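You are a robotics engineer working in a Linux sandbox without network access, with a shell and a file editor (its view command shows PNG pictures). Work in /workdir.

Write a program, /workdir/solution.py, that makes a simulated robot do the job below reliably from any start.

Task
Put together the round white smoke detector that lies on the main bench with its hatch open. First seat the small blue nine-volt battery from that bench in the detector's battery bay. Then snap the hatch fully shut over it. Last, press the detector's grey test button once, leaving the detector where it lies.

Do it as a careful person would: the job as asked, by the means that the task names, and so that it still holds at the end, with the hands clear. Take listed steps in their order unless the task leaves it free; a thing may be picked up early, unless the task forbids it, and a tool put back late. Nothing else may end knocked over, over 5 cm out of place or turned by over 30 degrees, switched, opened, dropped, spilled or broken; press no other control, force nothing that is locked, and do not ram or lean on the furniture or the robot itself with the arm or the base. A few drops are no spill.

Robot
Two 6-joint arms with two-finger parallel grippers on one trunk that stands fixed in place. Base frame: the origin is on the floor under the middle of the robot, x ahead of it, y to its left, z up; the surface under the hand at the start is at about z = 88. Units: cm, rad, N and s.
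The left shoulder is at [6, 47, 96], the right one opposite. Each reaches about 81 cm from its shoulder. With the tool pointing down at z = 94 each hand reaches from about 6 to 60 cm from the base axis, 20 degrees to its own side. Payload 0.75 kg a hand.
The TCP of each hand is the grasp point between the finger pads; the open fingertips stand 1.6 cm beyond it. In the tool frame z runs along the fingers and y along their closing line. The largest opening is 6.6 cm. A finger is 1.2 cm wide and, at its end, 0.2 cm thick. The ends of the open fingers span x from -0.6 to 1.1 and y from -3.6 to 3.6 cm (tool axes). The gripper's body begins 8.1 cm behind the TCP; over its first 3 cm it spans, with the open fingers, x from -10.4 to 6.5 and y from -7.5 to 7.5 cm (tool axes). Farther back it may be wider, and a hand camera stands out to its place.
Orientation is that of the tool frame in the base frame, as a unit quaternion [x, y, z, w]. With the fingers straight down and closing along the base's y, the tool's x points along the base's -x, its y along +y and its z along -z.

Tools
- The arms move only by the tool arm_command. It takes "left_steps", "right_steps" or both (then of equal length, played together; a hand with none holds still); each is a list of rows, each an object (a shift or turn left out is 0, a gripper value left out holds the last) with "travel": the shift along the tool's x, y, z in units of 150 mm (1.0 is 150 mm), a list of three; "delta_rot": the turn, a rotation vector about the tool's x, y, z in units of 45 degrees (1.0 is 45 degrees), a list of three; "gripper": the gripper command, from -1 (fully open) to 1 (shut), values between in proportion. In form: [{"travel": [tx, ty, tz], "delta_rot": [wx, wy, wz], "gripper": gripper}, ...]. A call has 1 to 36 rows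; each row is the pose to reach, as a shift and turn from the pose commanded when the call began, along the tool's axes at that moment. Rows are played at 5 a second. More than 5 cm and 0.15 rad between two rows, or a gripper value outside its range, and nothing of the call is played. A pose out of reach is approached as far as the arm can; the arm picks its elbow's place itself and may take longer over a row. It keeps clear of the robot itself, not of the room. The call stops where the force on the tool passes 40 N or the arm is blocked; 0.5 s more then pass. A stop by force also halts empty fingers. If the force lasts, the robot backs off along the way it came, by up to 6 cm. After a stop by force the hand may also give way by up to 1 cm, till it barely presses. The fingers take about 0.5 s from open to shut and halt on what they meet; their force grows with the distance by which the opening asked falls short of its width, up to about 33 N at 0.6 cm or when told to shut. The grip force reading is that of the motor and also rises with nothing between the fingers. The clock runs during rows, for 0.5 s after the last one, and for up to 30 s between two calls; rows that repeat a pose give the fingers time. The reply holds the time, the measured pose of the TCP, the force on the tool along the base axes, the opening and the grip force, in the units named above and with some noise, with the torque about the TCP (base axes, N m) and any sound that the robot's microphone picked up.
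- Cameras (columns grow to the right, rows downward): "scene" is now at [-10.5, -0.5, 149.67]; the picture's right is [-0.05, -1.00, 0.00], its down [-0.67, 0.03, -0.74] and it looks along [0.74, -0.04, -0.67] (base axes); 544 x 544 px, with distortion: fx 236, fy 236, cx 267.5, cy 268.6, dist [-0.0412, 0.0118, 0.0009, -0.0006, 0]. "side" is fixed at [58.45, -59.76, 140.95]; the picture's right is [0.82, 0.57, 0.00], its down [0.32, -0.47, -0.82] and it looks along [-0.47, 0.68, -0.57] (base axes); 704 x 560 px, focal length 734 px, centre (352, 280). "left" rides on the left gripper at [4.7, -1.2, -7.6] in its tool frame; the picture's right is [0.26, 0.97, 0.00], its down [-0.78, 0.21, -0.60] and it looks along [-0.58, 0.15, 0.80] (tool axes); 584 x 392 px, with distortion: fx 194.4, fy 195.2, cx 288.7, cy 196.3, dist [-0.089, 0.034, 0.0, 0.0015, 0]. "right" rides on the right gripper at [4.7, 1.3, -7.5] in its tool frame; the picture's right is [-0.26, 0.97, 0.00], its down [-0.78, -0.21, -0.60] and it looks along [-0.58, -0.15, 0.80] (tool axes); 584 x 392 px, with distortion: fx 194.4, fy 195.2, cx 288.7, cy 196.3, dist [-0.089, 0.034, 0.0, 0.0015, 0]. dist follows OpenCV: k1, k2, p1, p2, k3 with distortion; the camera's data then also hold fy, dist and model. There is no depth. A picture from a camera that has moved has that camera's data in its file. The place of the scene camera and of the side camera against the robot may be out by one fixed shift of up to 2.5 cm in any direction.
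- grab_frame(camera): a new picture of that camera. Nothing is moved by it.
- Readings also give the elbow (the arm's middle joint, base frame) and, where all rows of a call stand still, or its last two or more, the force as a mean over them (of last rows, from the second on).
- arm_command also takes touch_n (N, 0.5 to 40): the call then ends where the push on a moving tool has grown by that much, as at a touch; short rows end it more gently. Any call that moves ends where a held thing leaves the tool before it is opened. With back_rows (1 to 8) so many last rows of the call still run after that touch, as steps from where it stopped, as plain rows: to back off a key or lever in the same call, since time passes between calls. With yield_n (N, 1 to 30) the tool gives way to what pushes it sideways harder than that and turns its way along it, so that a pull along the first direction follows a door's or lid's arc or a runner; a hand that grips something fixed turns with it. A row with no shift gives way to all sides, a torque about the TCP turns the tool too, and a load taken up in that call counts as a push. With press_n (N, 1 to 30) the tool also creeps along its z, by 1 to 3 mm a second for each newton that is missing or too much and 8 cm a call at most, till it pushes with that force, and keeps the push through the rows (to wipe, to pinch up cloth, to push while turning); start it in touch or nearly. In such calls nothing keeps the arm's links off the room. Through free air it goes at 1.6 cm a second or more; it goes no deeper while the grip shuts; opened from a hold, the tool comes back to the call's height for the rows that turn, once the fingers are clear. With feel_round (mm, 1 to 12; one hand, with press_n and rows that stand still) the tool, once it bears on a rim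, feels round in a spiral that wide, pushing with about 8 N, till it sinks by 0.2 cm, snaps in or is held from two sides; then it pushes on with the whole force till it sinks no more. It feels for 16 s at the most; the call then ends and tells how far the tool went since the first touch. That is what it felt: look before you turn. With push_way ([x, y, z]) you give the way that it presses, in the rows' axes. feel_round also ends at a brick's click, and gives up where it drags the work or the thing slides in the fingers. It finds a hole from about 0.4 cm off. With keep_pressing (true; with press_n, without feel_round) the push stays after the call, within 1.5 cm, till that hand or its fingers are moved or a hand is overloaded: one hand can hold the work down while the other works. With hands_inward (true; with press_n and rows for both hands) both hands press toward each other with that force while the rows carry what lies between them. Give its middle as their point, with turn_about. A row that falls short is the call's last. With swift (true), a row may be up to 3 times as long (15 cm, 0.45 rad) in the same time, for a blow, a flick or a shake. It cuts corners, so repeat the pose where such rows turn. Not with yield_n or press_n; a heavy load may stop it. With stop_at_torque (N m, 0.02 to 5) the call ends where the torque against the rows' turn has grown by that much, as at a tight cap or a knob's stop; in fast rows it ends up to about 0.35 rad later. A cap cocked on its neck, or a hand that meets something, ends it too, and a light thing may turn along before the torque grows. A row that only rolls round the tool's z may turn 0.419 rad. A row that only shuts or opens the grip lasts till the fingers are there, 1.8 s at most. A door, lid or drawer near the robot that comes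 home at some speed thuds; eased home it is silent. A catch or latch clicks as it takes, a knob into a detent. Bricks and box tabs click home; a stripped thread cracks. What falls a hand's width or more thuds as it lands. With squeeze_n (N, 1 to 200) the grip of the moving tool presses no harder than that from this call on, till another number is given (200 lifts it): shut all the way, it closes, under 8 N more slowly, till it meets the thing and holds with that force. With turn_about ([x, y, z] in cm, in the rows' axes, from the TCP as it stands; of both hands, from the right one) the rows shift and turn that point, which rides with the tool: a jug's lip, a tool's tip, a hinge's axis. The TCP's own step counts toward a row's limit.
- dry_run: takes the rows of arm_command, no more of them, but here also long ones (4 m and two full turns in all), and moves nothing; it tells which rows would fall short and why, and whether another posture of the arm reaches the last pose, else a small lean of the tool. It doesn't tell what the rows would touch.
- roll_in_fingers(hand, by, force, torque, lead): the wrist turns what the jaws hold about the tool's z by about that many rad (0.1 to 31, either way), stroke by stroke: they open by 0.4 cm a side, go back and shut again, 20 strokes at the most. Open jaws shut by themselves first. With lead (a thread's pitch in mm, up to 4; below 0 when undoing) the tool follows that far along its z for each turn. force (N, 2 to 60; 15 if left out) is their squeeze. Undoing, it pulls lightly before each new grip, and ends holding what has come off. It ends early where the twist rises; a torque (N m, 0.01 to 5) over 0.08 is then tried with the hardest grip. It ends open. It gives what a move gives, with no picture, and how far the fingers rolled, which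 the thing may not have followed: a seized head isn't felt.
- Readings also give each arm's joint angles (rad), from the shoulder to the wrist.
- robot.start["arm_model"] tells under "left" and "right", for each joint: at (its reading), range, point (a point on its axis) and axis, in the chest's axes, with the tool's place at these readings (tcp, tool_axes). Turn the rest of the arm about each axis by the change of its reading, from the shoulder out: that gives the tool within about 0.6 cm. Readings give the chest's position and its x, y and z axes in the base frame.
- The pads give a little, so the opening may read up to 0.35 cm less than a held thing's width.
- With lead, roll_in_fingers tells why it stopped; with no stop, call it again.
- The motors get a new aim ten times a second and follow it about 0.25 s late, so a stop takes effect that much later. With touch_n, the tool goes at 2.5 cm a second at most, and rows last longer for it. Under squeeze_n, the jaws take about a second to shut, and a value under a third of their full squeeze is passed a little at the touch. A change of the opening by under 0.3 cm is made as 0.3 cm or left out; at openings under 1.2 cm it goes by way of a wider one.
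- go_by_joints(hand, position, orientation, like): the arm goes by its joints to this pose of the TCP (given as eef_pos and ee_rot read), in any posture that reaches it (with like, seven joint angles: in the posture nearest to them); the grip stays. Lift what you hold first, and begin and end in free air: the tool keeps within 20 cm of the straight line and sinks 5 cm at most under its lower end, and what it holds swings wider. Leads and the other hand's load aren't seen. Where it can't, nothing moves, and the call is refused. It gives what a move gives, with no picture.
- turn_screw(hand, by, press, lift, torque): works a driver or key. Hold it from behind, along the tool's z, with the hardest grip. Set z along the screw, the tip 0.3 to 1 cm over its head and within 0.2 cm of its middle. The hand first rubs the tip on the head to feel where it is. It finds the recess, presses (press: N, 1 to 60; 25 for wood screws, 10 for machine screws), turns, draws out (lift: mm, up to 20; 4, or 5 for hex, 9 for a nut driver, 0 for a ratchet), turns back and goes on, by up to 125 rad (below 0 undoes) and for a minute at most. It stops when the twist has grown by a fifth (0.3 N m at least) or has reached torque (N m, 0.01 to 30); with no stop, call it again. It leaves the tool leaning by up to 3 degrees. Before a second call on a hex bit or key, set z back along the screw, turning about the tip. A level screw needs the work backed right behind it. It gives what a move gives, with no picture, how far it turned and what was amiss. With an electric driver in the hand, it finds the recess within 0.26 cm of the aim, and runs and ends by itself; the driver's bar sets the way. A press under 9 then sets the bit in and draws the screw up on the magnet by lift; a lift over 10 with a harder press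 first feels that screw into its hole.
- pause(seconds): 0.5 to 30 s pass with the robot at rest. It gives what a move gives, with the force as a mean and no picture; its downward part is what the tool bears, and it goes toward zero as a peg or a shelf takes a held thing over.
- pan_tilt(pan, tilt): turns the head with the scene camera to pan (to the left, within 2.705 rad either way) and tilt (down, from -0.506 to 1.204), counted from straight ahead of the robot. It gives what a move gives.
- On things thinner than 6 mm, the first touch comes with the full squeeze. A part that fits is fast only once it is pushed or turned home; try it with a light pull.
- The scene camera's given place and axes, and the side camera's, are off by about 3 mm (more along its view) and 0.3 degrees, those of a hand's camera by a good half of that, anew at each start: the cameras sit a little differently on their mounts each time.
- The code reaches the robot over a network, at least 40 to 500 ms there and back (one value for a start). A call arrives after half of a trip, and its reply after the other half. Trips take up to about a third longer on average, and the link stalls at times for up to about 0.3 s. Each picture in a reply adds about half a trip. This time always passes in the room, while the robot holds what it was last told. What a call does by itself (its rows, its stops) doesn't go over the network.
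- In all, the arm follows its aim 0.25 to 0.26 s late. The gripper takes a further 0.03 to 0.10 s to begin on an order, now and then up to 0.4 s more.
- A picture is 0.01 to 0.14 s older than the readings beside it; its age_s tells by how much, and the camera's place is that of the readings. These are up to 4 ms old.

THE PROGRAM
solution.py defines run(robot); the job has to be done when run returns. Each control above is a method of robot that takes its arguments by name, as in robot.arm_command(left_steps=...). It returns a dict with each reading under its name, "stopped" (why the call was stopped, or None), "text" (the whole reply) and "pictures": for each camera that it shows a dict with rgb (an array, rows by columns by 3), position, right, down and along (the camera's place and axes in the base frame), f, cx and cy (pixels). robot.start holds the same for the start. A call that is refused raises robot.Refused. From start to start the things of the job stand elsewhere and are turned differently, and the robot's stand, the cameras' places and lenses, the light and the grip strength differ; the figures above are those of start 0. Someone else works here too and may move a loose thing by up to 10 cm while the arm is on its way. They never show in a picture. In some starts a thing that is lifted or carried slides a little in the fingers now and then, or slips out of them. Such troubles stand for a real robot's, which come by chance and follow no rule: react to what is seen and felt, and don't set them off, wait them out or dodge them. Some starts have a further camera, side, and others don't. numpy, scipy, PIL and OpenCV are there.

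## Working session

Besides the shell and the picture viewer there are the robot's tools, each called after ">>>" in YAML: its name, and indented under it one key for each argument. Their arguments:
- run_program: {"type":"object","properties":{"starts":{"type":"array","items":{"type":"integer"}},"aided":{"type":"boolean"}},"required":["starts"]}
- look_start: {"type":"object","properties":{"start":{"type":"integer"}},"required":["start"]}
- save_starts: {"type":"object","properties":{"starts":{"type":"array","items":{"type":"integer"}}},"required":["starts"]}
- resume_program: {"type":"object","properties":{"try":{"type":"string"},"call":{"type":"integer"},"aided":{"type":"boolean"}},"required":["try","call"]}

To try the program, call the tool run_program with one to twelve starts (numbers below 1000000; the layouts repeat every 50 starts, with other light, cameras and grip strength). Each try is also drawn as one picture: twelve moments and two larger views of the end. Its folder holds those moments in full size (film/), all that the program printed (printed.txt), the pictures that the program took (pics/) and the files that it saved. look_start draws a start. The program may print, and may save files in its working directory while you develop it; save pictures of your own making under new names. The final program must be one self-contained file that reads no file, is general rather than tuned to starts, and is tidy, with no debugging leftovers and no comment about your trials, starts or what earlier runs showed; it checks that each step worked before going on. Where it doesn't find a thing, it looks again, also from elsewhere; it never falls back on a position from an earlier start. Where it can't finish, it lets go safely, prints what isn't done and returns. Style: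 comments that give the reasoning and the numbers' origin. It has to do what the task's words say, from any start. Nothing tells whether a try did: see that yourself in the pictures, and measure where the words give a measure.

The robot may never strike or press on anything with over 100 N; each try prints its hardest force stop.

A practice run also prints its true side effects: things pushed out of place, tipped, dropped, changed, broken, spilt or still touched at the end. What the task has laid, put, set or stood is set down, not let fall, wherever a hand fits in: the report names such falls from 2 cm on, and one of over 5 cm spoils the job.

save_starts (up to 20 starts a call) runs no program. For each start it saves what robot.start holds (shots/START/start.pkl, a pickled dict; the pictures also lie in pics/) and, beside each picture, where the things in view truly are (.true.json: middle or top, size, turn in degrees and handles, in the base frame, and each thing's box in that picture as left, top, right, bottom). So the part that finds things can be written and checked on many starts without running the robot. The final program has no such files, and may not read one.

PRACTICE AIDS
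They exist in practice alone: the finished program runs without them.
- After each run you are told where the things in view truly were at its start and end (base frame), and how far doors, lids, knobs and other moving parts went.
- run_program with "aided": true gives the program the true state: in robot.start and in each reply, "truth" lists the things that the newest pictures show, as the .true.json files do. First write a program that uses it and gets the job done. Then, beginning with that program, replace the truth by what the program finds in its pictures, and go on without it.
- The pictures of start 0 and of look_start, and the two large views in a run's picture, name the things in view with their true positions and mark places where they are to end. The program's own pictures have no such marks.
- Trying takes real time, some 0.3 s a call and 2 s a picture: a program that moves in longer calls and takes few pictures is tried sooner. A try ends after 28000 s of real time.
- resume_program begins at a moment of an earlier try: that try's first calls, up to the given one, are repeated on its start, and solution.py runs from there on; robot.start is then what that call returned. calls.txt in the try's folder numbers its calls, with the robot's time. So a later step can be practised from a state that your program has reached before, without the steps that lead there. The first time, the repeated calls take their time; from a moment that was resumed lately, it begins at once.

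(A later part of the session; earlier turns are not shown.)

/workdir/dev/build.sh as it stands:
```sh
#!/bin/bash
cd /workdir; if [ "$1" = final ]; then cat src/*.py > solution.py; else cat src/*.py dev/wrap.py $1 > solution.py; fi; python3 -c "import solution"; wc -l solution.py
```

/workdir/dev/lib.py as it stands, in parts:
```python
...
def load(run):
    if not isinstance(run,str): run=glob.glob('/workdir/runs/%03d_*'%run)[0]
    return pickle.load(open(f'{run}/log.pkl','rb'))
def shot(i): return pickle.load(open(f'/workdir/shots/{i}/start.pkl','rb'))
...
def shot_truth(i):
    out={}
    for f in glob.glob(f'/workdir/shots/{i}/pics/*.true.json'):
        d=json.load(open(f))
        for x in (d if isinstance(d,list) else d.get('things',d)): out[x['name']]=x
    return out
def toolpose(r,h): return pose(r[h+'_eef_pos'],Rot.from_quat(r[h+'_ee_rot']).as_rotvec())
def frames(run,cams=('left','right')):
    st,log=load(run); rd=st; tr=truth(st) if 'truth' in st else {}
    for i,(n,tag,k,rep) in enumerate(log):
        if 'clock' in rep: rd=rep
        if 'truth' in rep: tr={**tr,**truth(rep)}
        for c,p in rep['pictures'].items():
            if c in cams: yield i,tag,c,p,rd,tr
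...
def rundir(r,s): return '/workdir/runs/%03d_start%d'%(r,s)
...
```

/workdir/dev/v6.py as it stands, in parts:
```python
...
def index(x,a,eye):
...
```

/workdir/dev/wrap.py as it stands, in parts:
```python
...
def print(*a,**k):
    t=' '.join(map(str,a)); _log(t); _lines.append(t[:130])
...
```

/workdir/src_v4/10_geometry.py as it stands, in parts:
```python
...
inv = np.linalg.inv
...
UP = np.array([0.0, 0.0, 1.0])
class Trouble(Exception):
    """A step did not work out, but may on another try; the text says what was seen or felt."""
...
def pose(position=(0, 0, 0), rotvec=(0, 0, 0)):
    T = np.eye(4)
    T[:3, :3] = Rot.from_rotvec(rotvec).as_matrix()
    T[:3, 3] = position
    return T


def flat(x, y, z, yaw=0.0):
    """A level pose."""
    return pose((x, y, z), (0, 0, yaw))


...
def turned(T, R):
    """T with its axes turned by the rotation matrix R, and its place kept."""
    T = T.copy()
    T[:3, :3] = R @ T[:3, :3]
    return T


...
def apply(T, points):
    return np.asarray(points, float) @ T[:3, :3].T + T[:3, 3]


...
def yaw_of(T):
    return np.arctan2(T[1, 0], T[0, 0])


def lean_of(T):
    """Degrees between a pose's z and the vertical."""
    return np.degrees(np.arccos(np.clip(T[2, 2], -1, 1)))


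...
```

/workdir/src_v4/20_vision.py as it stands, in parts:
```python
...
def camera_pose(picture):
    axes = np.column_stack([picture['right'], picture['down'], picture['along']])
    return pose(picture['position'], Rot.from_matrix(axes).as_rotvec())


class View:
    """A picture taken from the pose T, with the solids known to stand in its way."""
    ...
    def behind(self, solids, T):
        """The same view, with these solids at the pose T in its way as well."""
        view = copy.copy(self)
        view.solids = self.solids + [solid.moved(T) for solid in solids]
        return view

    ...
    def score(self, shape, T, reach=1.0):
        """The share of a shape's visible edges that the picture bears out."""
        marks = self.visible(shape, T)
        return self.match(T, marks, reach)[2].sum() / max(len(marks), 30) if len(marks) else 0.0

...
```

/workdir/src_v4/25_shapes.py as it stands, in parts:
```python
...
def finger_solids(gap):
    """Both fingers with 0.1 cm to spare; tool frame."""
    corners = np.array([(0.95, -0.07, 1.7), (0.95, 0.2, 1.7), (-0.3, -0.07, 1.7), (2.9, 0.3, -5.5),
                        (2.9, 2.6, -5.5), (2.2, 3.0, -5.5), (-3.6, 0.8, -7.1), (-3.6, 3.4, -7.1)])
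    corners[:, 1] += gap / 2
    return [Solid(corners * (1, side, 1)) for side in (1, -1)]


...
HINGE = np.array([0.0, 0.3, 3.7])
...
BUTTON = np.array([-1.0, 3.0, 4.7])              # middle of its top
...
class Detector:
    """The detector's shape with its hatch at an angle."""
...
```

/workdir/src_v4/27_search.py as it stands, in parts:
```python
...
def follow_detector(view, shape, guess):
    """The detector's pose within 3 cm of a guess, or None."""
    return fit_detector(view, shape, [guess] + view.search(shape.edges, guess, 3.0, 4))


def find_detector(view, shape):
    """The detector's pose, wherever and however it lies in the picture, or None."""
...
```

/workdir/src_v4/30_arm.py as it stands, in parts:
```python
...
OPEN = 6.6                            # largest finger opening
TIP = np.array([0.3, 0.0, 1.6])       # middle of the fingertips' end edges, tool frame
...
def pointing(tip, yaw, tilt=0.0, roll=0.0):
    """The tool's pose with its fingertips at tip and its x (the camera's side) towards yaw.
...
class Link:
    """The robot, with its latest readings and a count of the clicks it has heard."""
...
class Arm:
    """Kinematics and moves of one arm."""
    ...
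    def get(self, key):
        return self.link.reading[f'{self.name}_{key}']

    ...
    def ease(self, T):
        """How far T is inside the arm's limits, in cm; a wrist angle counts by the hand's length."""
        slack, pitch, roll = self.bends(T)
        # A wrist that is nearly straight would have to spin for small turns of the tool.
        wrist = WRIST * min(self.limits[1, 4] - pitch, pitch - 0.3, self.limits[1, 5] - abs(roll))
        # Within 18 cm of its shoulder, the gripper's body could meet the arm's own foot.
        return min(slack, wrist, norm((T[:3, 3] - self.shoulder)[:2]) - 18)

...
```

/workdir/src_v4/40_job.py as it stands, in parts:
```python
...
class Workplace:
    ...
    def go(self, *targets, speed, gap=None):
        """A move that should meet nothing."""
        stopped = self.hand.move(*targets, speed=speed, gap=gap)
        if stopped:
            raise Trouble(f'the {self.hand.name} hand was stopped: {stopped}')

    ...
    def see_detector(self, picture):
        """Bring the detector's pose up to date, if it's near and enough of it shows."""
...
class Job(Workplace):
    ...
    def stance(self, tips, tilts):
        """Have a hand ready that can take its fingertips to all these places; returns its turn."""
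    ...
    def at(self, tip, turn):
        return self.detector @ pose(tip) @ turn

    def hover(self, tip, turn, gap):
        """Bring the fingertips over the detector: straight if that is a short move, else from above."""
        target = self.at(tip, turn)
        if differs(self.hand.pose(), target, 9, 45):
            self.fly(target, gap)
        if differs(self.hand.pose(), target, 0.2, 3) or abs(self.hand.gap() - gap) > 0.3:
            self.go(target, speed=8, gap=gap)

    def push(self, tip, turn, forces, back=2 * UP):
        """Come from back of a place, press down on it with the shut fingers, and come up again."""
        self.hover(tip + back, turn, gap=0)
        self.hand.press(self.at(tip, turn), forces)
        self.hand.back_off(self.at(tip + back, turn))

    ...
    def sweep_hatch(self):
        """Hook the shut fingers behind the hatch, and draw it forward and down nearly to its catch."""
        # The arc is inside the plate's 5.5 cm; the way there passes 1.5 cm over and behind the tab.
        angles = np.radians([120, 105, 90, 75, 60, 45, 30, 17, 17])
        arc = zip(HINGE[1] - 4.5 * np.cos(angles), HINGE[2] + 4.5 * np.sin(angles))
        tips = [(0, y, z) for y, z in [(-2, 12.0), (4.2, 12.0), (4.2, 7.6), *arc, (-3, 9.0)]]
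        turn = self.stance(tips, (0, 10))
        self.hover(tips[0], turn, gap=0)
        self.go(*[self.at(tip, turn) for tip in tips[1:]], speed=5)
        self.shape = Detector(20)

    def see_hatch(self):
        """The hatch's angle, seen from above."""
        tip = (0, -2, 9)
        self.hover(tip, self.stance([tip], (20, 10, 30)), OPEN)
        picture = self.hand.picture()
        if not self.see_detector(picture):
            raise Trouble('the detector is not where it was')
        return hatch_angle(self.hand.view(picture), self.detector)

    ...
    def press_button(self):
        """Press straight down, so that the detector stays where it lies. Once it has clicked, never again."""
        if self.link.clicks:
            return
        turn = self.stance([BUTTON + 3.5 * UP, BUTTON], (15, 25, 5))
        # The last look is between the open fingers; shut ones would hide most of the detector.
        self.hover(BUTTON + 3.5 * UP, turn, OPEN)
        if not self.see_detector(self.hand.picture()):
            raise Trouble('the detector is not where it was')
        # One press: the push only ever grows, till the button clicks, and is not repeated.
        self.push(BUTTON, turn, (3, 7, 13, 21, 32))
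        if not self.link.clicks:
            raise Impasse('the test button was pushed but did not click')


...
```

View /workdir/dev/a.png

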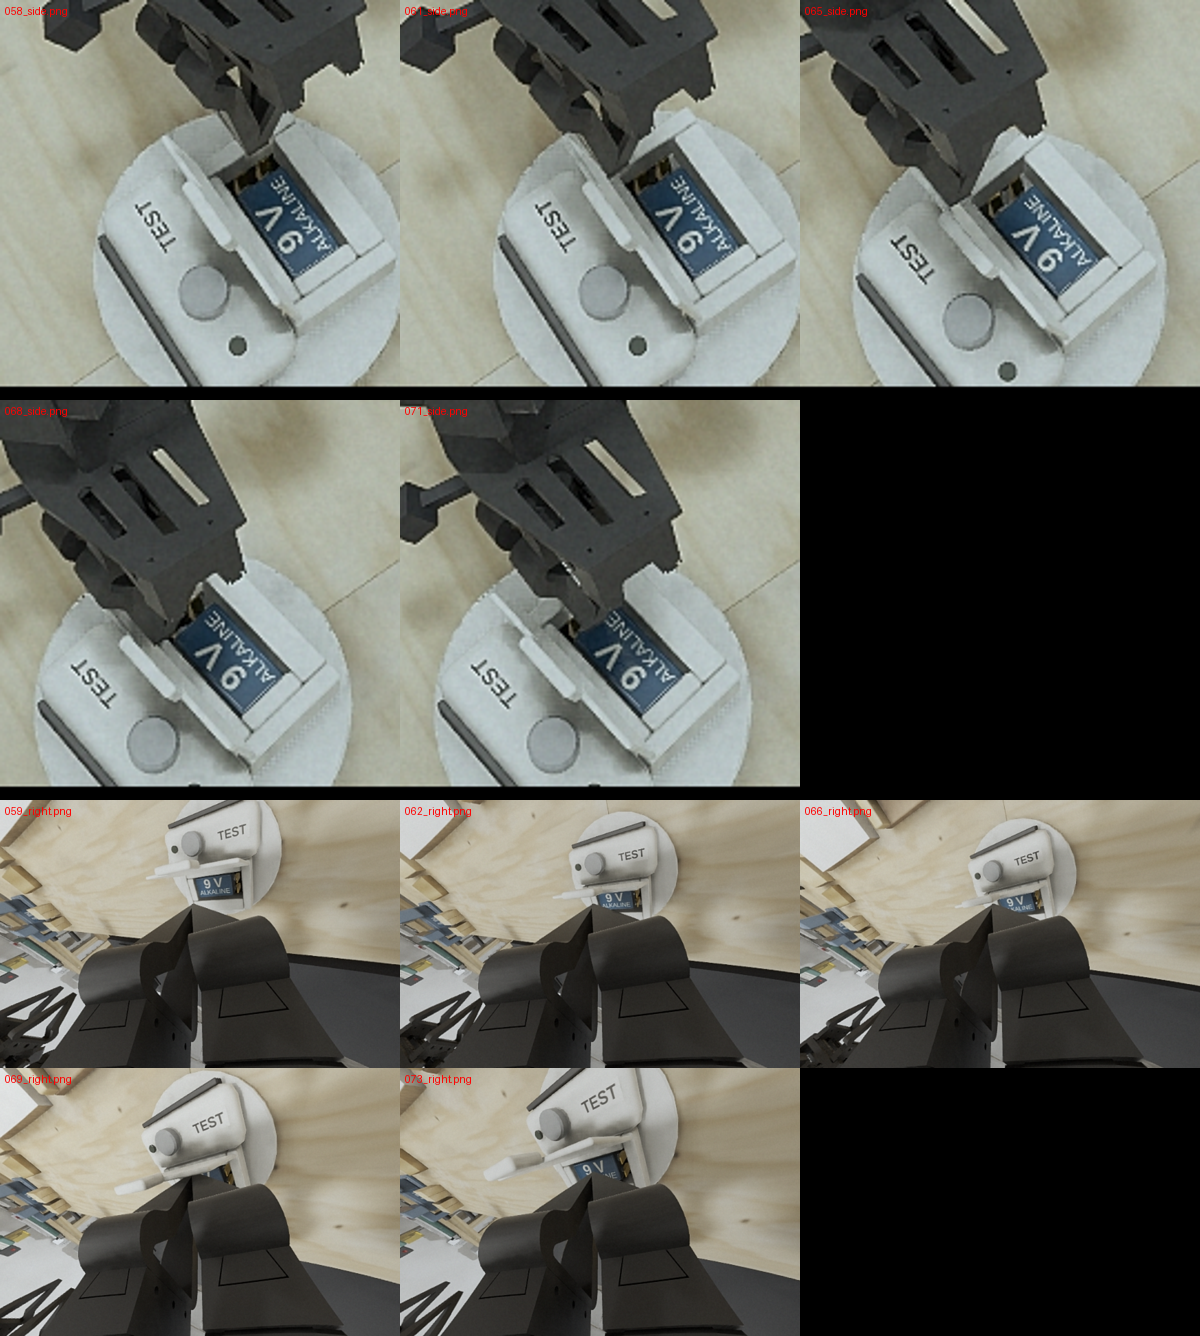

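```bash
cd /workdir; cat > dev/t12.py <<'E'
exec(open('/workdir/dev/lib.py').read())
d=rundir(27,42); st,log=load(d); notes=pickle.load(open(d+'/notes.pkl','rb')); n=notes[40]
print('believed det',n['detector'][:3,3],np.degrees(yaw_of(n['detector'])))
# nominal mount from the log
i,tag,c,p,rd,tr=[f for f in frames(d,('right',))][-1]
M0=inv(toolpose(rd,'right'))@camera_pose(p)
from PIL import Image
for k in ('059','062','066'):
    c=json.load(open(f'runs/028_start42/pics/{k}_right.json')); c['rgb']=np.array(Image.open(f'runs/028_start42/pics/{k}_right.png').convert('RGB'))
    for key in ('dist','fy'): c.setdefault(key,p[key])
    Tt=turned(camera_pose(c)@inv(M0),n['skew'])
    v=View(c,Tt@n['mount']).behind(finger_solids(0.0),Tt)
    sh=Detector(105); T=follow_detector(v,sh,guess=n['detector'])
    if T is None: T=find_detector(v,sh)
    print(k,'believed tip',apply(inv(n['detector'])@Tt,TIP),'seen',None if T is None else (apply(inv(T)@Tt,TIP),lean_of(T),T[:3,3],v.score(sh.edges,T)))
E
python3 dev/t12.py; cat src/27_search*
```

```text
believed det [39.6  -1.18 87.34] -95.60531621034741
059 believed tip [ 0.09 -0.51 11.87] seen (array([ 0.99, -1.08, 10.5 ]), np.float64(0.4362731398465975), array([40.18, -0.37, 88.71]), np.float64(0.7263380403189856))
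062 believed tip [ 0.12  1.35 11.87] seen (array([ 1.18,  0.83, 10.52]), np.float64(0.12466813076200417), array([40.22, -0.16, 88.7 ]), np.float64(0.7230605365944618))
066 believed tip [ 0.2   3.95 11.83] seen (array([ 1.42,  1.3 , 10.46]), np.float64(0.6104846174969819), array([42.29, -0.32, 88.71]), np.float64(0.725396449357149))


# ---------------------------------------------------------------------------
# Finding the things in a picture
# ---------------------------------------------------------------------------

BENCH = 88.0                          # its height, as given
CELL = 0.5                            # of the bench's map: about a pixel of the head's camera
READ = 0.42                           # the label correlates by over 0.45, or under 0.3 the wrong way round


def bench_map(view, z):
    """The arms' part of the bench, seen from above: each cell's place and colours."""
    x, y = np.meshgrid(np.arange(5, 80, CELL), np.arange(-70, 70, CELL))
    places = np.dstack([x, y, np.full_like(x, z)])
    colours = view.colours(view.pixels(places))
    colours[~view.shows(places.reshape(-1, 3)).reshape(x.shape)] = np.nan
    return places, colours


def spot_discs(view):
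    """Poses, best first, where the inside of a 14 cm circle is whiter than the wood round it."""
    places, colours = bench_map(view, BENCH + DECK)
    # The arms and the robot's stand are far darker than wood or white, and say nothing.
    blue = np.where(colours[..., 0] > np.nanpercentile(colours[..., 0], 90) - 0.7, colours[..., 1], np.nan)
    votes = np.zeros(blue.shape, np.float32)
    for way in circle(0, 0, 0, 1, 32)[1:, 1::-1]:
        inner, outer = (np.roll(blue, -np.rint(way * radius / CELL).astype(int), (0, 1))
                        for radius in (RADIUS - 1.0, RADIUS + 1.2))
        votes += np.nan_to_num(np.tanh((inner - outer) / 0.07)) / 32
    votes = cv2.GaussianBlur(votes, (0, 0), 1.0)
    peaks = (votes == cv2.dilate(votes, np.ones((15, 15)))) & (votes > 0.33)
    # The corner of a white board gets votes too, but has no round edge.
    discs = [view.fit(disc_edges, pose(place - DECK * UP), (1.5, 1.5, 0.7, 1.5, 1.5, 0.1), (5, 3, 2))
             for place in places[peaks][np.argsort(-votes[peaks])][:10]]
    scored = sorted(((view.score(disc_edges, T), T) for T in discs), key=lambda item: -item[0])
    return [T for score, T in scored if score > 0.45]


def fit_detector(view, shape, guesses):
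    """The best fit from these poses, or None. Right poses score 0.7 to 0.95."""
    fits = []
    for guess in guesses:
        T = view.fit(shape.edges, guess, (1, 1, 1, 3, 3, 4), (9, 6, 4, 2, 2))
        # The base's edge tells the distance, and the parts on it the turn.
        turn = max(view.score(shape.body_edges, T), view.score(shape.hatch_edges, T))
        if min(view.score(shape.disc_edges, T), turn) > 0.55 and lean_of(T) < 9:
            fits.append((view.score(shape.edges, T), T))
    score, T = max(fits, key=lambda fit: fit[0], default=(0, None))
    return T if score > 0.62 and len(view.visible(shape.edges, T)) > 90 else None


def follow_detector(view, shape, guess):
    """The detector's pose within 3 cm of a guess, or None."""
    return fit_detector(view, shape, [guess] + view.search(shape.edges, guess, 3.0, 4))


def find_detector(view, shape):
    """The detector's pose, wherever and however it lies in the picture, or None."""
    for disc in spot_discs(view)[:2]:
        turns = [disc @ flat(0, 0, 0, yaw) for yaw in np.radians(np.arange(0, 360, 5))]
        turns.sort(key=lambda T: -view.score(shape.body_edges, T, 2.0))
        found = fit_detector(view, shape, turns[:6])
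        if found is not None:
            return found
    return None


def wood_colour(view):
    """The usual greyness and blueness of the bench's brighter half."""
    _, colours = bench_map(view, BENCH)
    return np.nanmedian(colours[colours[..., 0] > np.nanpercentile(colours[..., 0], 50)], axis=0)


def spot_batteries(view, z):
    """Level poses, likeliest first, of patches of about the battery's size at height z."""
    grey, blue = np.moveaxis(view.layers - wood_colour(view), -1, 0)
    # Glare can bleach the top till it is only as blue as white is; the sides stay dark.
    odd = (blue + 0.2 * np.maximum(-grey, 0)) * view.free()
    found = []
    # The levels run from plain blue down to bleached; sizes allow for shadow and blur.
    for level in (0.45, 0.3, 0.18, 0.11, 0.06):
        mask = cv2.morphologyEx((odd > level).astype(np.uint8), cv2.MORPH_CLOSE, np.ones((3, 3)))
        for contour in cv2.findContours(mask, cv2.RETR_LIST, cv2.CHAIN_APPROX_NONE)[0]:
            if len(contour) < 12 or cv2.contourArea(contour, True) > 0:
                continue
            border = view.on_plane(contour[:, 0].astype(float), z)
            (x, y), sides, angle = cv2.minAreaRect(border[:, :2].astype(np.float32))
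            if 1.3 < min(sides) < 6 and 3 < max(sides) < 9 and 5 < x < 66 and abs(y) < 70:
                T = flat(x, y, z, np.radians(angle + 90 * (sides[1] > sides[0])))
                found.append(view.fit(battery_outline, T, (1, 1, 0.5, 2, 2, 20), (4, 3, 2)))
    found.sort(key=lambda T: -view.score(battery_outline, T))
    return [T for i, T in enumerate(found) if all(differs(T, better, 3.0, 180) for better in found[:i])]


def label_match(view, T):
    """How well the label's print correlates with the picture."""
    points = apply(T, FACE)
    seen = view.shows(points.reshape(-1, 3)).reshape(INK.shape)
    if seen.mean() < 0.3 or apply(inv(T), view.eye)[2] < 2:
        return 0.0

    def blurred(image, size):
        return cv2.GaussianBlur(image * seen, (0, 0), size) / (cv2.GaussianBlur(np.float32(seen), (0, 0), size) + 1e-3)

    def detail(image, floor):
        # What has the size of a stroke, with its contrast evened out; that leaves glare out.
        strokes = blurred(image, 2) - blurred(image, 5)
        strokes = (strokes / (np.sqrt(blurred(strokes ** 2, 10)) + floor))[seen]
        return unit(strokes - strokes.mean())

    return detail(view.colours(view.pixels(points))[..., 0], 0.003) @ detail(INK, 0.1)


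def fit_battery(view, guesses, span):
    """The best fit within span cm of these poses, with its scores for outline and label.

    Only the top is used: in the bay, the dark gaps would be taken for the dark sides.
    """
    fits, spread = [], (1, 1, 1, 6, 6, 10)
    for guess in guesses:
        for start in [guess] + view.search(battery_top, guess, span, 3):
            rough = view.fit(battery_top, start, spread, (6, 4, 2))
            # A highlight on the rounded edge can mislead the outline, so the print gets a try too.
            for T in (rough, view.fit(battery_print, rough, spread, (4, 3, 2), start)):
                T = view.fit(battery_face, T, spread, (2, 1.5, 1.5), start)
                whole = len(view.visible(battery_top, T)) > 50
                fits.append((T, view.score(battery_top, T) * whole, label_match(view, T)))
    return max(fits, key=lambda fit: fit[1] / 2 + fit[2])


def find_battery(view, z):
    """The battery's pose, wherever it lies in the picture near the height z, or None."""
    patches = spot_batteries(view, z)[:3]
    # Most likely it lies flat; after a slip it may lean on something.
    for leans in ([(0, 0, 0)], [(0.45, 0, 0), (-0.45, 0, 0), (0, 0.45, 0), (0, -0.45, 0)]):
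        for patch in patches:
            guesses = [patch @ flat(0, 0, 0, yaw) @ pose(rotvec=lean) for yaw in (0, np.pi) for lean in leans]
            T, outline, label = fit_battery(view, guesses, 1.5)
            if outline > 0.4 and label > READ:
                return T
    return None


def follow_battery(view, guesses, span):
    """The battery's pose, expected near one of the guesses, or None."""
    T, outline, label = fit_battery(view, guesses, span)
    if outline > 0.4 and label > READ:
        return T
    found = find_battery(view, guesses[0][2, 3])
    # Glare can wipe out the label; a clear outline in the expected place will do then.
    return T if found is None and outline > 0.8 and label > 0.2 else found


def find_neighbours(view, battery, detector):
    """Points on white things other than the detector near the battery, taken to be as high as it is."""
    steps = np.arange(-7, 7, 0.25)
    places = battery[:3, 3] + box(steps, steps, [BATTERY[2] / 2])
    seen = view.behind([BATTERY_BOX], battery).shows(places)
    seen &= BATTERY_BOX.moved(battery).distance(places) > 0.3
    seen &= norm(places - detector[:3, 3], axis=1) > RADIUS + 1.5
    grey, blue = np.moveaxis(view.colours(view.pixels(places[None]))[0] - wood_colour(view), -1, 0)
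    # White is bluer than wood by 0.08 or more; what is under 2 cm across is glare or a fringe.
    white = np.uint8(seen & (blue > 0.07) & (grey > -0.35)).reshape(len(steps), -1)
    return places[cv2.morphologyEx(white, cv2.MORPH_OPEN, np.ones((9, 9))).ravel() > 0]


def hatch_angle(view, T):
    """The angle, in degrees, at which the hatch's outline fits the picture best."""
    def score(angle, reach):
        return view.score(Detector(angle).hatch_edges, T, reach)

    coarse = max(np.arange(0, HATCH_OPEN + 1, 5), key=lambda angle: score(angle, 2.0))
    return max(np.clip(coarse + np.arange(-4, 5), 0, HATCH_OPEN), key=lambda angle: score(angle, 1.0))


class Bench:
    """What the head's picture shows of the bench: its bare wood, and what may be the battery."""

    def __init__(self, view):
        self.places, colours = bench_map(view, BENCH)
        grey, blue = np.moveaxis(colours, -1, 0)
        lit = grey > np.nanpercentile(grey, 90) - 0.6
        # Wood is what most lit cells look like; white things are bluer by 0.08 or more.
        near = lit & (self.places[..., 0] < 50)
        bare = lit & (np.abs(blue - np.median(blue[near]) + 0.025) < 0.075)
        # The median filter takes out knots and seams; the bench is the largest piece left.
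        _, pieces = cv2.connectedComponents(cv2.medianBlur(bare.astype(np.uint8), 5))
        bare = np.uint8(pieces == 1 + np.argmax(np.bincount(pieces.ravel(), minlength=2)[1:]))
        self.room = cv2.distanceTransform(np.pad(bare, 1), cv2.DIST_L2, 5)[1:-1, 1:-1] * CELL
        # A patch with hardly any bare wood round it is under the bench, or part of the clutter.
        self.patches = [T[:3, 3] for T in spot_batteries(view, BENCH + 1)
                        if bare[norm(self.places - T[:3, 3], axis=-1) < 7].mean() > 0.35][:2]

    def spots(self, room):
        """Places, 3 cm apart, with so many cm of bare wood all round."""
        return self.places[::6, ::6][self.room[::6, ::6] >= room]
```

```bash
cd /workdir; cat > dev/t13.py <<'E'
# shift of the believed detector between the look before the sweep and the look after it, with the sweep's stance
exec(open('/workdir/dev/lib.py').read())
for d in sorted(glob.glob('/workdir/runs/02[25]_*'))+[rundir(27,42)]:
    st,log=load(d); notes=pickle.load(open(d+'/notes.pkl','rb'))
    idx=[i for i,l in enumerate(log) if l[1]=='sweep_hatch' and l[0]=='arm_command']
    if not idx: continue
    i=idx[-1]; name,tag,k,rep=log[i]; h='left' if 'left_steps' in k else 'right'
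    a=[notes[j] for j in sorted(notes) if j<i][-1]; b=[notes[j] for j in sorted(notes) if j>i][0]
    ja=[j for j in sorted(notes) if j<i][-1]
    ra=[r for _,_,_,r in log[:ja+1] if 'clock' in r][-1]
    def ang(rep,n):
        R=(inv(n['detector'])@turned(toolpose(rep,h),n['skew']))[:3,:3]
        return np.degrees([np.arcsin(R[1,2]),np.arcsin(R[0,2])]).round(0), int(np.sign(R[1,0]))
    print(d[-12:],h[0],'look',*ang(ra,a),'sweep',*ang(rep,a),'skew',np.degrees(Rot.from_matrix(a['skew']).as_rotvec())[:2].round(1),'d',(inv(a['detector'])@b['detector'])[:3,3].round(1),'z',a['detector'][2,3].round(1))
E
python3 dev/t13.py
```

```text
/022_start28 r look [22. -0.] 1 sweep [ -0. -33.] 1 skew [3.9 0.7] d [-0.   0.1 -0.3] z 87.6
/022_start31 r look [22.  0.] 1 sweep [ -0. -33.] 1 skew [1. 2.] d [ 0.3  0.2 -0.1] z 87.8
/022_start36 l look [23.  0.] 1 sweep [-0.  0.] 1 skew [-0.5  1.6] d [-0.   0.2 -0. ] z 87.9
/022_start51 r look [22. -0.] 1 sweep [ -1. -34.] 1 skew [-2.8  1. ] d [-0.3  0.3  0.2] z 87.7
/022_start52 r look [23.  0.] 1 sweep [ -0. -33.] 1 skew [-0.2 -0.7] d [-0.   0.3  0.2] z 87.5
/022_start57 l look [-8. 41.] -1 sweep [-1. 24.] 1 skew [-0.4  0.1] d [-0.1 -0.2 -0.2] z 87.7
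/022_start60 r look [22.  0.] 1 sweep [  0. -24.] 1 skew [-0.4  0.5] d [-0.1  0.2 -0. ] z 87.9
/022_start65 r look [22.  0.] 1 sweep [ -0. -34.] 1 skew [-0.6  2.3] d [0.4 0.4 0. ] z 88.4
/022_start66 l look [22.  0.] 1 sweep [-0. 34.] 1 skew [1.2 2.3] d [-0.2  0.3 -0. ] z 87.9
/022_start71 r look [22.  0.] 1 sweep [ -0. -34.] 1 skew [ 1.4 -0.2] d [-0.   0.3 -0.1] z 87.4
/022_start72 l look [22. -0.] 1 sweep [10. 12.] 1 skew [-1.1  1.1] d [-0.2  0.3  0. ] z 87.8
/022_start80 r look [22.  1.] 1 sweep [  8. -34.] 1 skew [-0.4  4.4] d [0.1 0.1 0.3] z 87.9
025_start100 r look [22. -0.] 1 sweep [ -1. -33.] 1 skew [ 2.5 -0.3] d [-0.   0.1 -0. ] z 87.7
025_start105 l look [22.  0.] 1 sweep [-0.  0.] 1 skew [ 1.  -1.3] d [0.3 0.3 0. ] z 87.7
025_start108 r look [22.  1.] 1 sweep [ -1. -24.] 1 skew [-1.6 -0.9] d [-0.3  0.3  0.2] z 87.4
025_start109 l look [-8. 37.] -1 sweep [-0. 24.] 1 skew [2.9 1.3] d [ 0.2 -0.2 -0.8] z 88.6
025_start111 l look [22.  0.] 1 sweep [-0. -0.] 1 skew [-0.2 -4.4] d [0.1 0.3 0.1] z 87.4
025_start112 r look [22.  0.] 1 sweep [ 10. -12.] 1 skew [-0.5  2.7] d [-0.   0.3 -0. ] z 87.8
025_start113 r look [22.  0.] 1 sweep [ -0. -34.] 1 skew [2.3 3.5] d [0.1 0.2 0.1] z 87.7
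025_start114 l look [22.  0.] 1 sweep [10. -0.] 1 skew [0.6 1. ] d [-0.2  0.3  0. ] z 87.8
025_start117 l look [22.  0.] 1 sweep [-0.  0.] 1 skew [ 1.1 -2.3] d [0.2 0.3 0. ] z 87.5
025_start118 r look [22. -0.] 1 sweep [  8. -33.] 1 skew [0.4 2.6] d [ 0.1  0.2 -0.1] z 87.6
025_start119 l look [22.  0.] 1 sweep [-0. -0.] 1 skew [ 1.8 -2.4] d [0.3 0.4 0.1] z 87.4
025_start120 r look [22.  0.] 1 sweep [ -0. -24.] 1 skew [4.3 0.8] d [ 0.4  0.2 -0. ] z 87.8
/027_start42 r look [22.  0.] 1 sweep [ -1. -23.] 1 skew [-4.4 -4.3] d [ 0.  0. -0.] z 87.3
```

```bash
cd /workdir; python3 - <<'E'
import glob
f=glob.glob('src/40_job*')[0]; s=open(f).read()
old='''    def push(self, tip, turn, forces, back=2 * UP):'''
new='''    def take_aim(self, tip, turn, gaps=(OPEN,)):
        """Hover, and see the detector from there; returns the picture.

        The reading's error of up to 6 degrees acts on the hand's 20 cm, so a turn of the
        hand can move the fingertips by 1.5 cm unnoticed. A look in the working turn mends that.
        """
        for gap in gaps:
            self.hover(tip, turn, gap)
            picture = self.hand.picture()
            if self.see_detector(picture):
                return picture
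        raise Trouble('the detector is not where it was')

    def push(self, tip, turn, forces, back=2 * UP):'''
assert s.count(old)==1; s=s.replace(old,new)
old=s[s.index("        # The arc is inside the plate's 5.5 cm"):s.index("        self.shape = Detector(20)")]
new='''        # The arc is inside the plate's 5.5 cm; the way there passes 2 cm over and behind the tab.
        angles = np.radians([120, 105, 90, 75, 60, 45, 30, 17, 17])
        arc = zip(HINGE[1] - 4.5 * np.cos(angles), HINGE[2] + 4.5 * np.sin(angles))
        tips = [(0, y, z) for y, z in [(-2, 12.5), (4.2, 12.5), (4.2, 7.6), *arc, (-3, 9.0)]]
        turn = self.stance(tips, (0, 10))
        # From this height, the detector shows beside the shut fingers; else between the open ones.
        self.take_aim(tips[0], turn, gaps=(0, OPEN))
        self.hover(tips[0], turn, gap=0)
        self.go(*[self.at(tip, turn) for tip in tips[1:]], speed=5)
'''
s=s.replace(old,new)
old='''        self.hover(tip, self.stance([tip], (20, 10, 30)), OPEN)
        picture = self.hand.picture()
        if not self.see_detector(picture):
            raise Trouble('the detector is not where it was')
        return hatch_angle'''
new='''        picture = self.take_aim(tip, self.stance([tip], (20, 10, 30)))
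        return hatch_angle'''
assert s.count(old)==1; s=s.replace(old,new)
old='''        self.hover(BUTTON + 3.5 * UP, turn, OPEN)
        if not self.see_detector(self.hand.picture()):
            raise Trouble('the detector is not where it was')
'''
new='''        self.take_aim(BUTTON + 3.5 * UP, turn)
'''
assert s.count(old)==1; s=s.replace(old,new)
open(f,'w').write(s)
E
diff src_v4/40_job* src/40_job*; ls shots | wc -l; ls shots | tr '\n' ' '
cat > dev/t14.py <<'E'
exec(open('/workdir/dev/lib.py').read())
class R:
    Refused=Exception
for i in sorted(int(x.split('/')[-1]) for x in glob.glob('/workdir/shots/*')):
    if i>=50: continue
    r=R(); r.start=shot(i); tr=shot_truth(i)
    if 'smoke detector' not in tr: continue
    b=tr['smoke detector']; c=b.get('centre') or b.get('middle'); D=flat(*c[:2],88,np.radians(b['yaw']))
    link=Link(r); arms=[Arm(link,n) for n in ('left','right')]; out=[]
    for z in (12,12.5,13):
        tips=[(0,-2,z),(0,4.2,z),(0,4.2,7.6),(0,-4,5)]
        out.append([max(min(a.ease(D@pose(t)@pointing((0,0,0),yaw,tilt if yaw==90 else -tilt,roll)) for t in tips) for yaw in (90,270) for tilt in (0,10) for roll in (0,12,-12,24,-24,34,-34)) for a in arms])
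    print(i,np.array(c[:2]),b['yaw'],np.array(out).max(1).round(1))
E
python3 dev/t14.py
```

```text
382a383,395
>     def take_aim(self, tip, turn, gaps=(OPEN,)):
>         """Hover, and see the detector from there; returns the picture.
> 
>         The reading's error of up to 6 degrees acts on the hand's 20 cm, so a turn of the
>         hand can move the fingertips by 1.5 cm unnoticed. A look in the working turn mends that.
>         """
>         for gap in gaps:
>             self.hover(tip, turn, gap)
>             picture = self.hand.picture()
>             if self.see_detector(picture):
>                 return picture
>         raise Trouble('the detector is not where it was')
> 
538c551
<         # The arc is inside the plate's 5.5 cm; the way there passes 1.5 cm over and behind the tab.
---
>         # The arc is inside the plate's 5.5 cm; the way there passes 2 cm over and behind the tab.
541c554
<         tips = [(0, y, z) for y, z in [(-2, 12.0), (4.2, 12.0), (4.2, 7.6), *arc, (-3, 9.0)]]
---
>         tips = [(0, y, z) for y, z in [(-2, 12.5), (4.2, 12.5), (4.2, 7.6), *arc, (-3, 9.0)]]
542a556,557
>         # From this height, the detector shows beside the shut fingers; else between the open ones.
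>         self.take_aim(tips[0], turn, gaps=(0, OPEN))
550,553c565
<         self.hover(tip, self.stance([tip], (20, 10, 30)), OPEN)
<         picture = self.hand.picture()
<         if not self.see_detector(picture):
<             raise Trouble('the detector is not where it was')
---
>         picture = self.take_aim(tip, self.stance([tip], (20, 10, 30)))
564,566c576
<         self.hover(BUTTON + 3.5 * UP, turn, OPEN)
<         if not self.see_detector(self.hand.picture()):
<             raise Trouble('the detector is not where it was')
---
>         self.take_aim(BUTTON + 3.5 * UP, turn)
40
0 1 10 11 12 13 14 15 16 17 18 19 2 20 21 22 23 24 25 26 27 28 29 3 30 31 32 33 34 35 36 37 38 39 4 5 6 7 8 9 0 [40.  0.] -90.0 [6.8 6.6 6.4]
1 [45.  0.] -90.0 [3.4 3.2 3. ]
2 [40.  0.] -90.0 [6.8 6.6 6.4]
3 [40.  5.] -90.0 [7.4 7.3 7.1]
4 [35.  5.] -90.0 [8.7 8.7 8.7]
5 [40. 10.] -90.0 [9.7 9.5 9.3]
6 [40. 15.] -90.0 [11. 11. 11.]
7 [45.  5.] -90.0 [6.2 6.1 5.9]
8 [40.  0.] -90.0 [6.8 6.6 6.4]
9 [45.  5.] -90.0 [6.2 6.1 5.9]
10 [40.  0.] -90.0 [6.8 6.6 6.4]
11 [35. 10.] -90.0 [10.8 10.5 10.3]
12 [35.  0.] -90.0 [7.9 7.7 7.5]
13 [40.  0.] -90.0 [6.8 6.6 6.4]
14 [40. 10.] -90.0 [9.8 9.5 9.3]
15 [40.  0.] -90.0 [6.8 6.6 6.4]
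16 [45.  5.] -90.0 [6.2 6.1 5.9]
17 [40. 15.] -90.0 [11. 11. 11.]
18 [40.  5.] -90.0 [7.4 7.3 7.1]
19 [40. 10.] -90.0 [9.8 9.5 9.3]
20 [35.  0.] -90.0 [7.9 7.7 7.4]
21 [35.  5.] -90.0 [8.7 8.7 8.7]
22 [45. 10.] -90.0 [8.2 8.2 8. ]
23 [35. 10.] -90.0 [10.7 10.5 10.3]
24 [40.  5.] -90.0 [7.4 7.3 7.1]
25 [35.  5.] -90.0 [8.7 8.7 8.7]
26 [45. 10.] -90.0 [8.2 8.2 8. ]
27 [40. 10.] -90.0 [9.8 9.6 9.3]
28 [35.  5.] -90.0 [8.7 8.7 8.7]
29 [40.  5.] -90.0 [7.4 7.3 7.1]
30 [45.  0.] -90.0 [3.4 3.2 3. ]
31 [35.  5.] -90.0 [8.7 8.7 8.7]
32 [35.  5.] -90.0 [8.7 8.7 8.7]
33 [45.  5.] -90.0 [6.2 6.1 5.9]
34 [45. 10.] -90.0 [8.2 8.2 8. ]
35 [45.  0.] -90.0 [3.4 3.2 3. ]
36 [40. 15.] -90.0 [11. 11. 11.]
37 [40.  5.] -90.0 [7.4 7.4 7.1]
38 [35. 10.] -90.0 [10.8 10.5 10.3]
39 [45.  0.] -90.0 [3.4 3.2 3. ]
```

```bash
cd /workdir; dev/build.sh
```

```text
1623 solution.py
```

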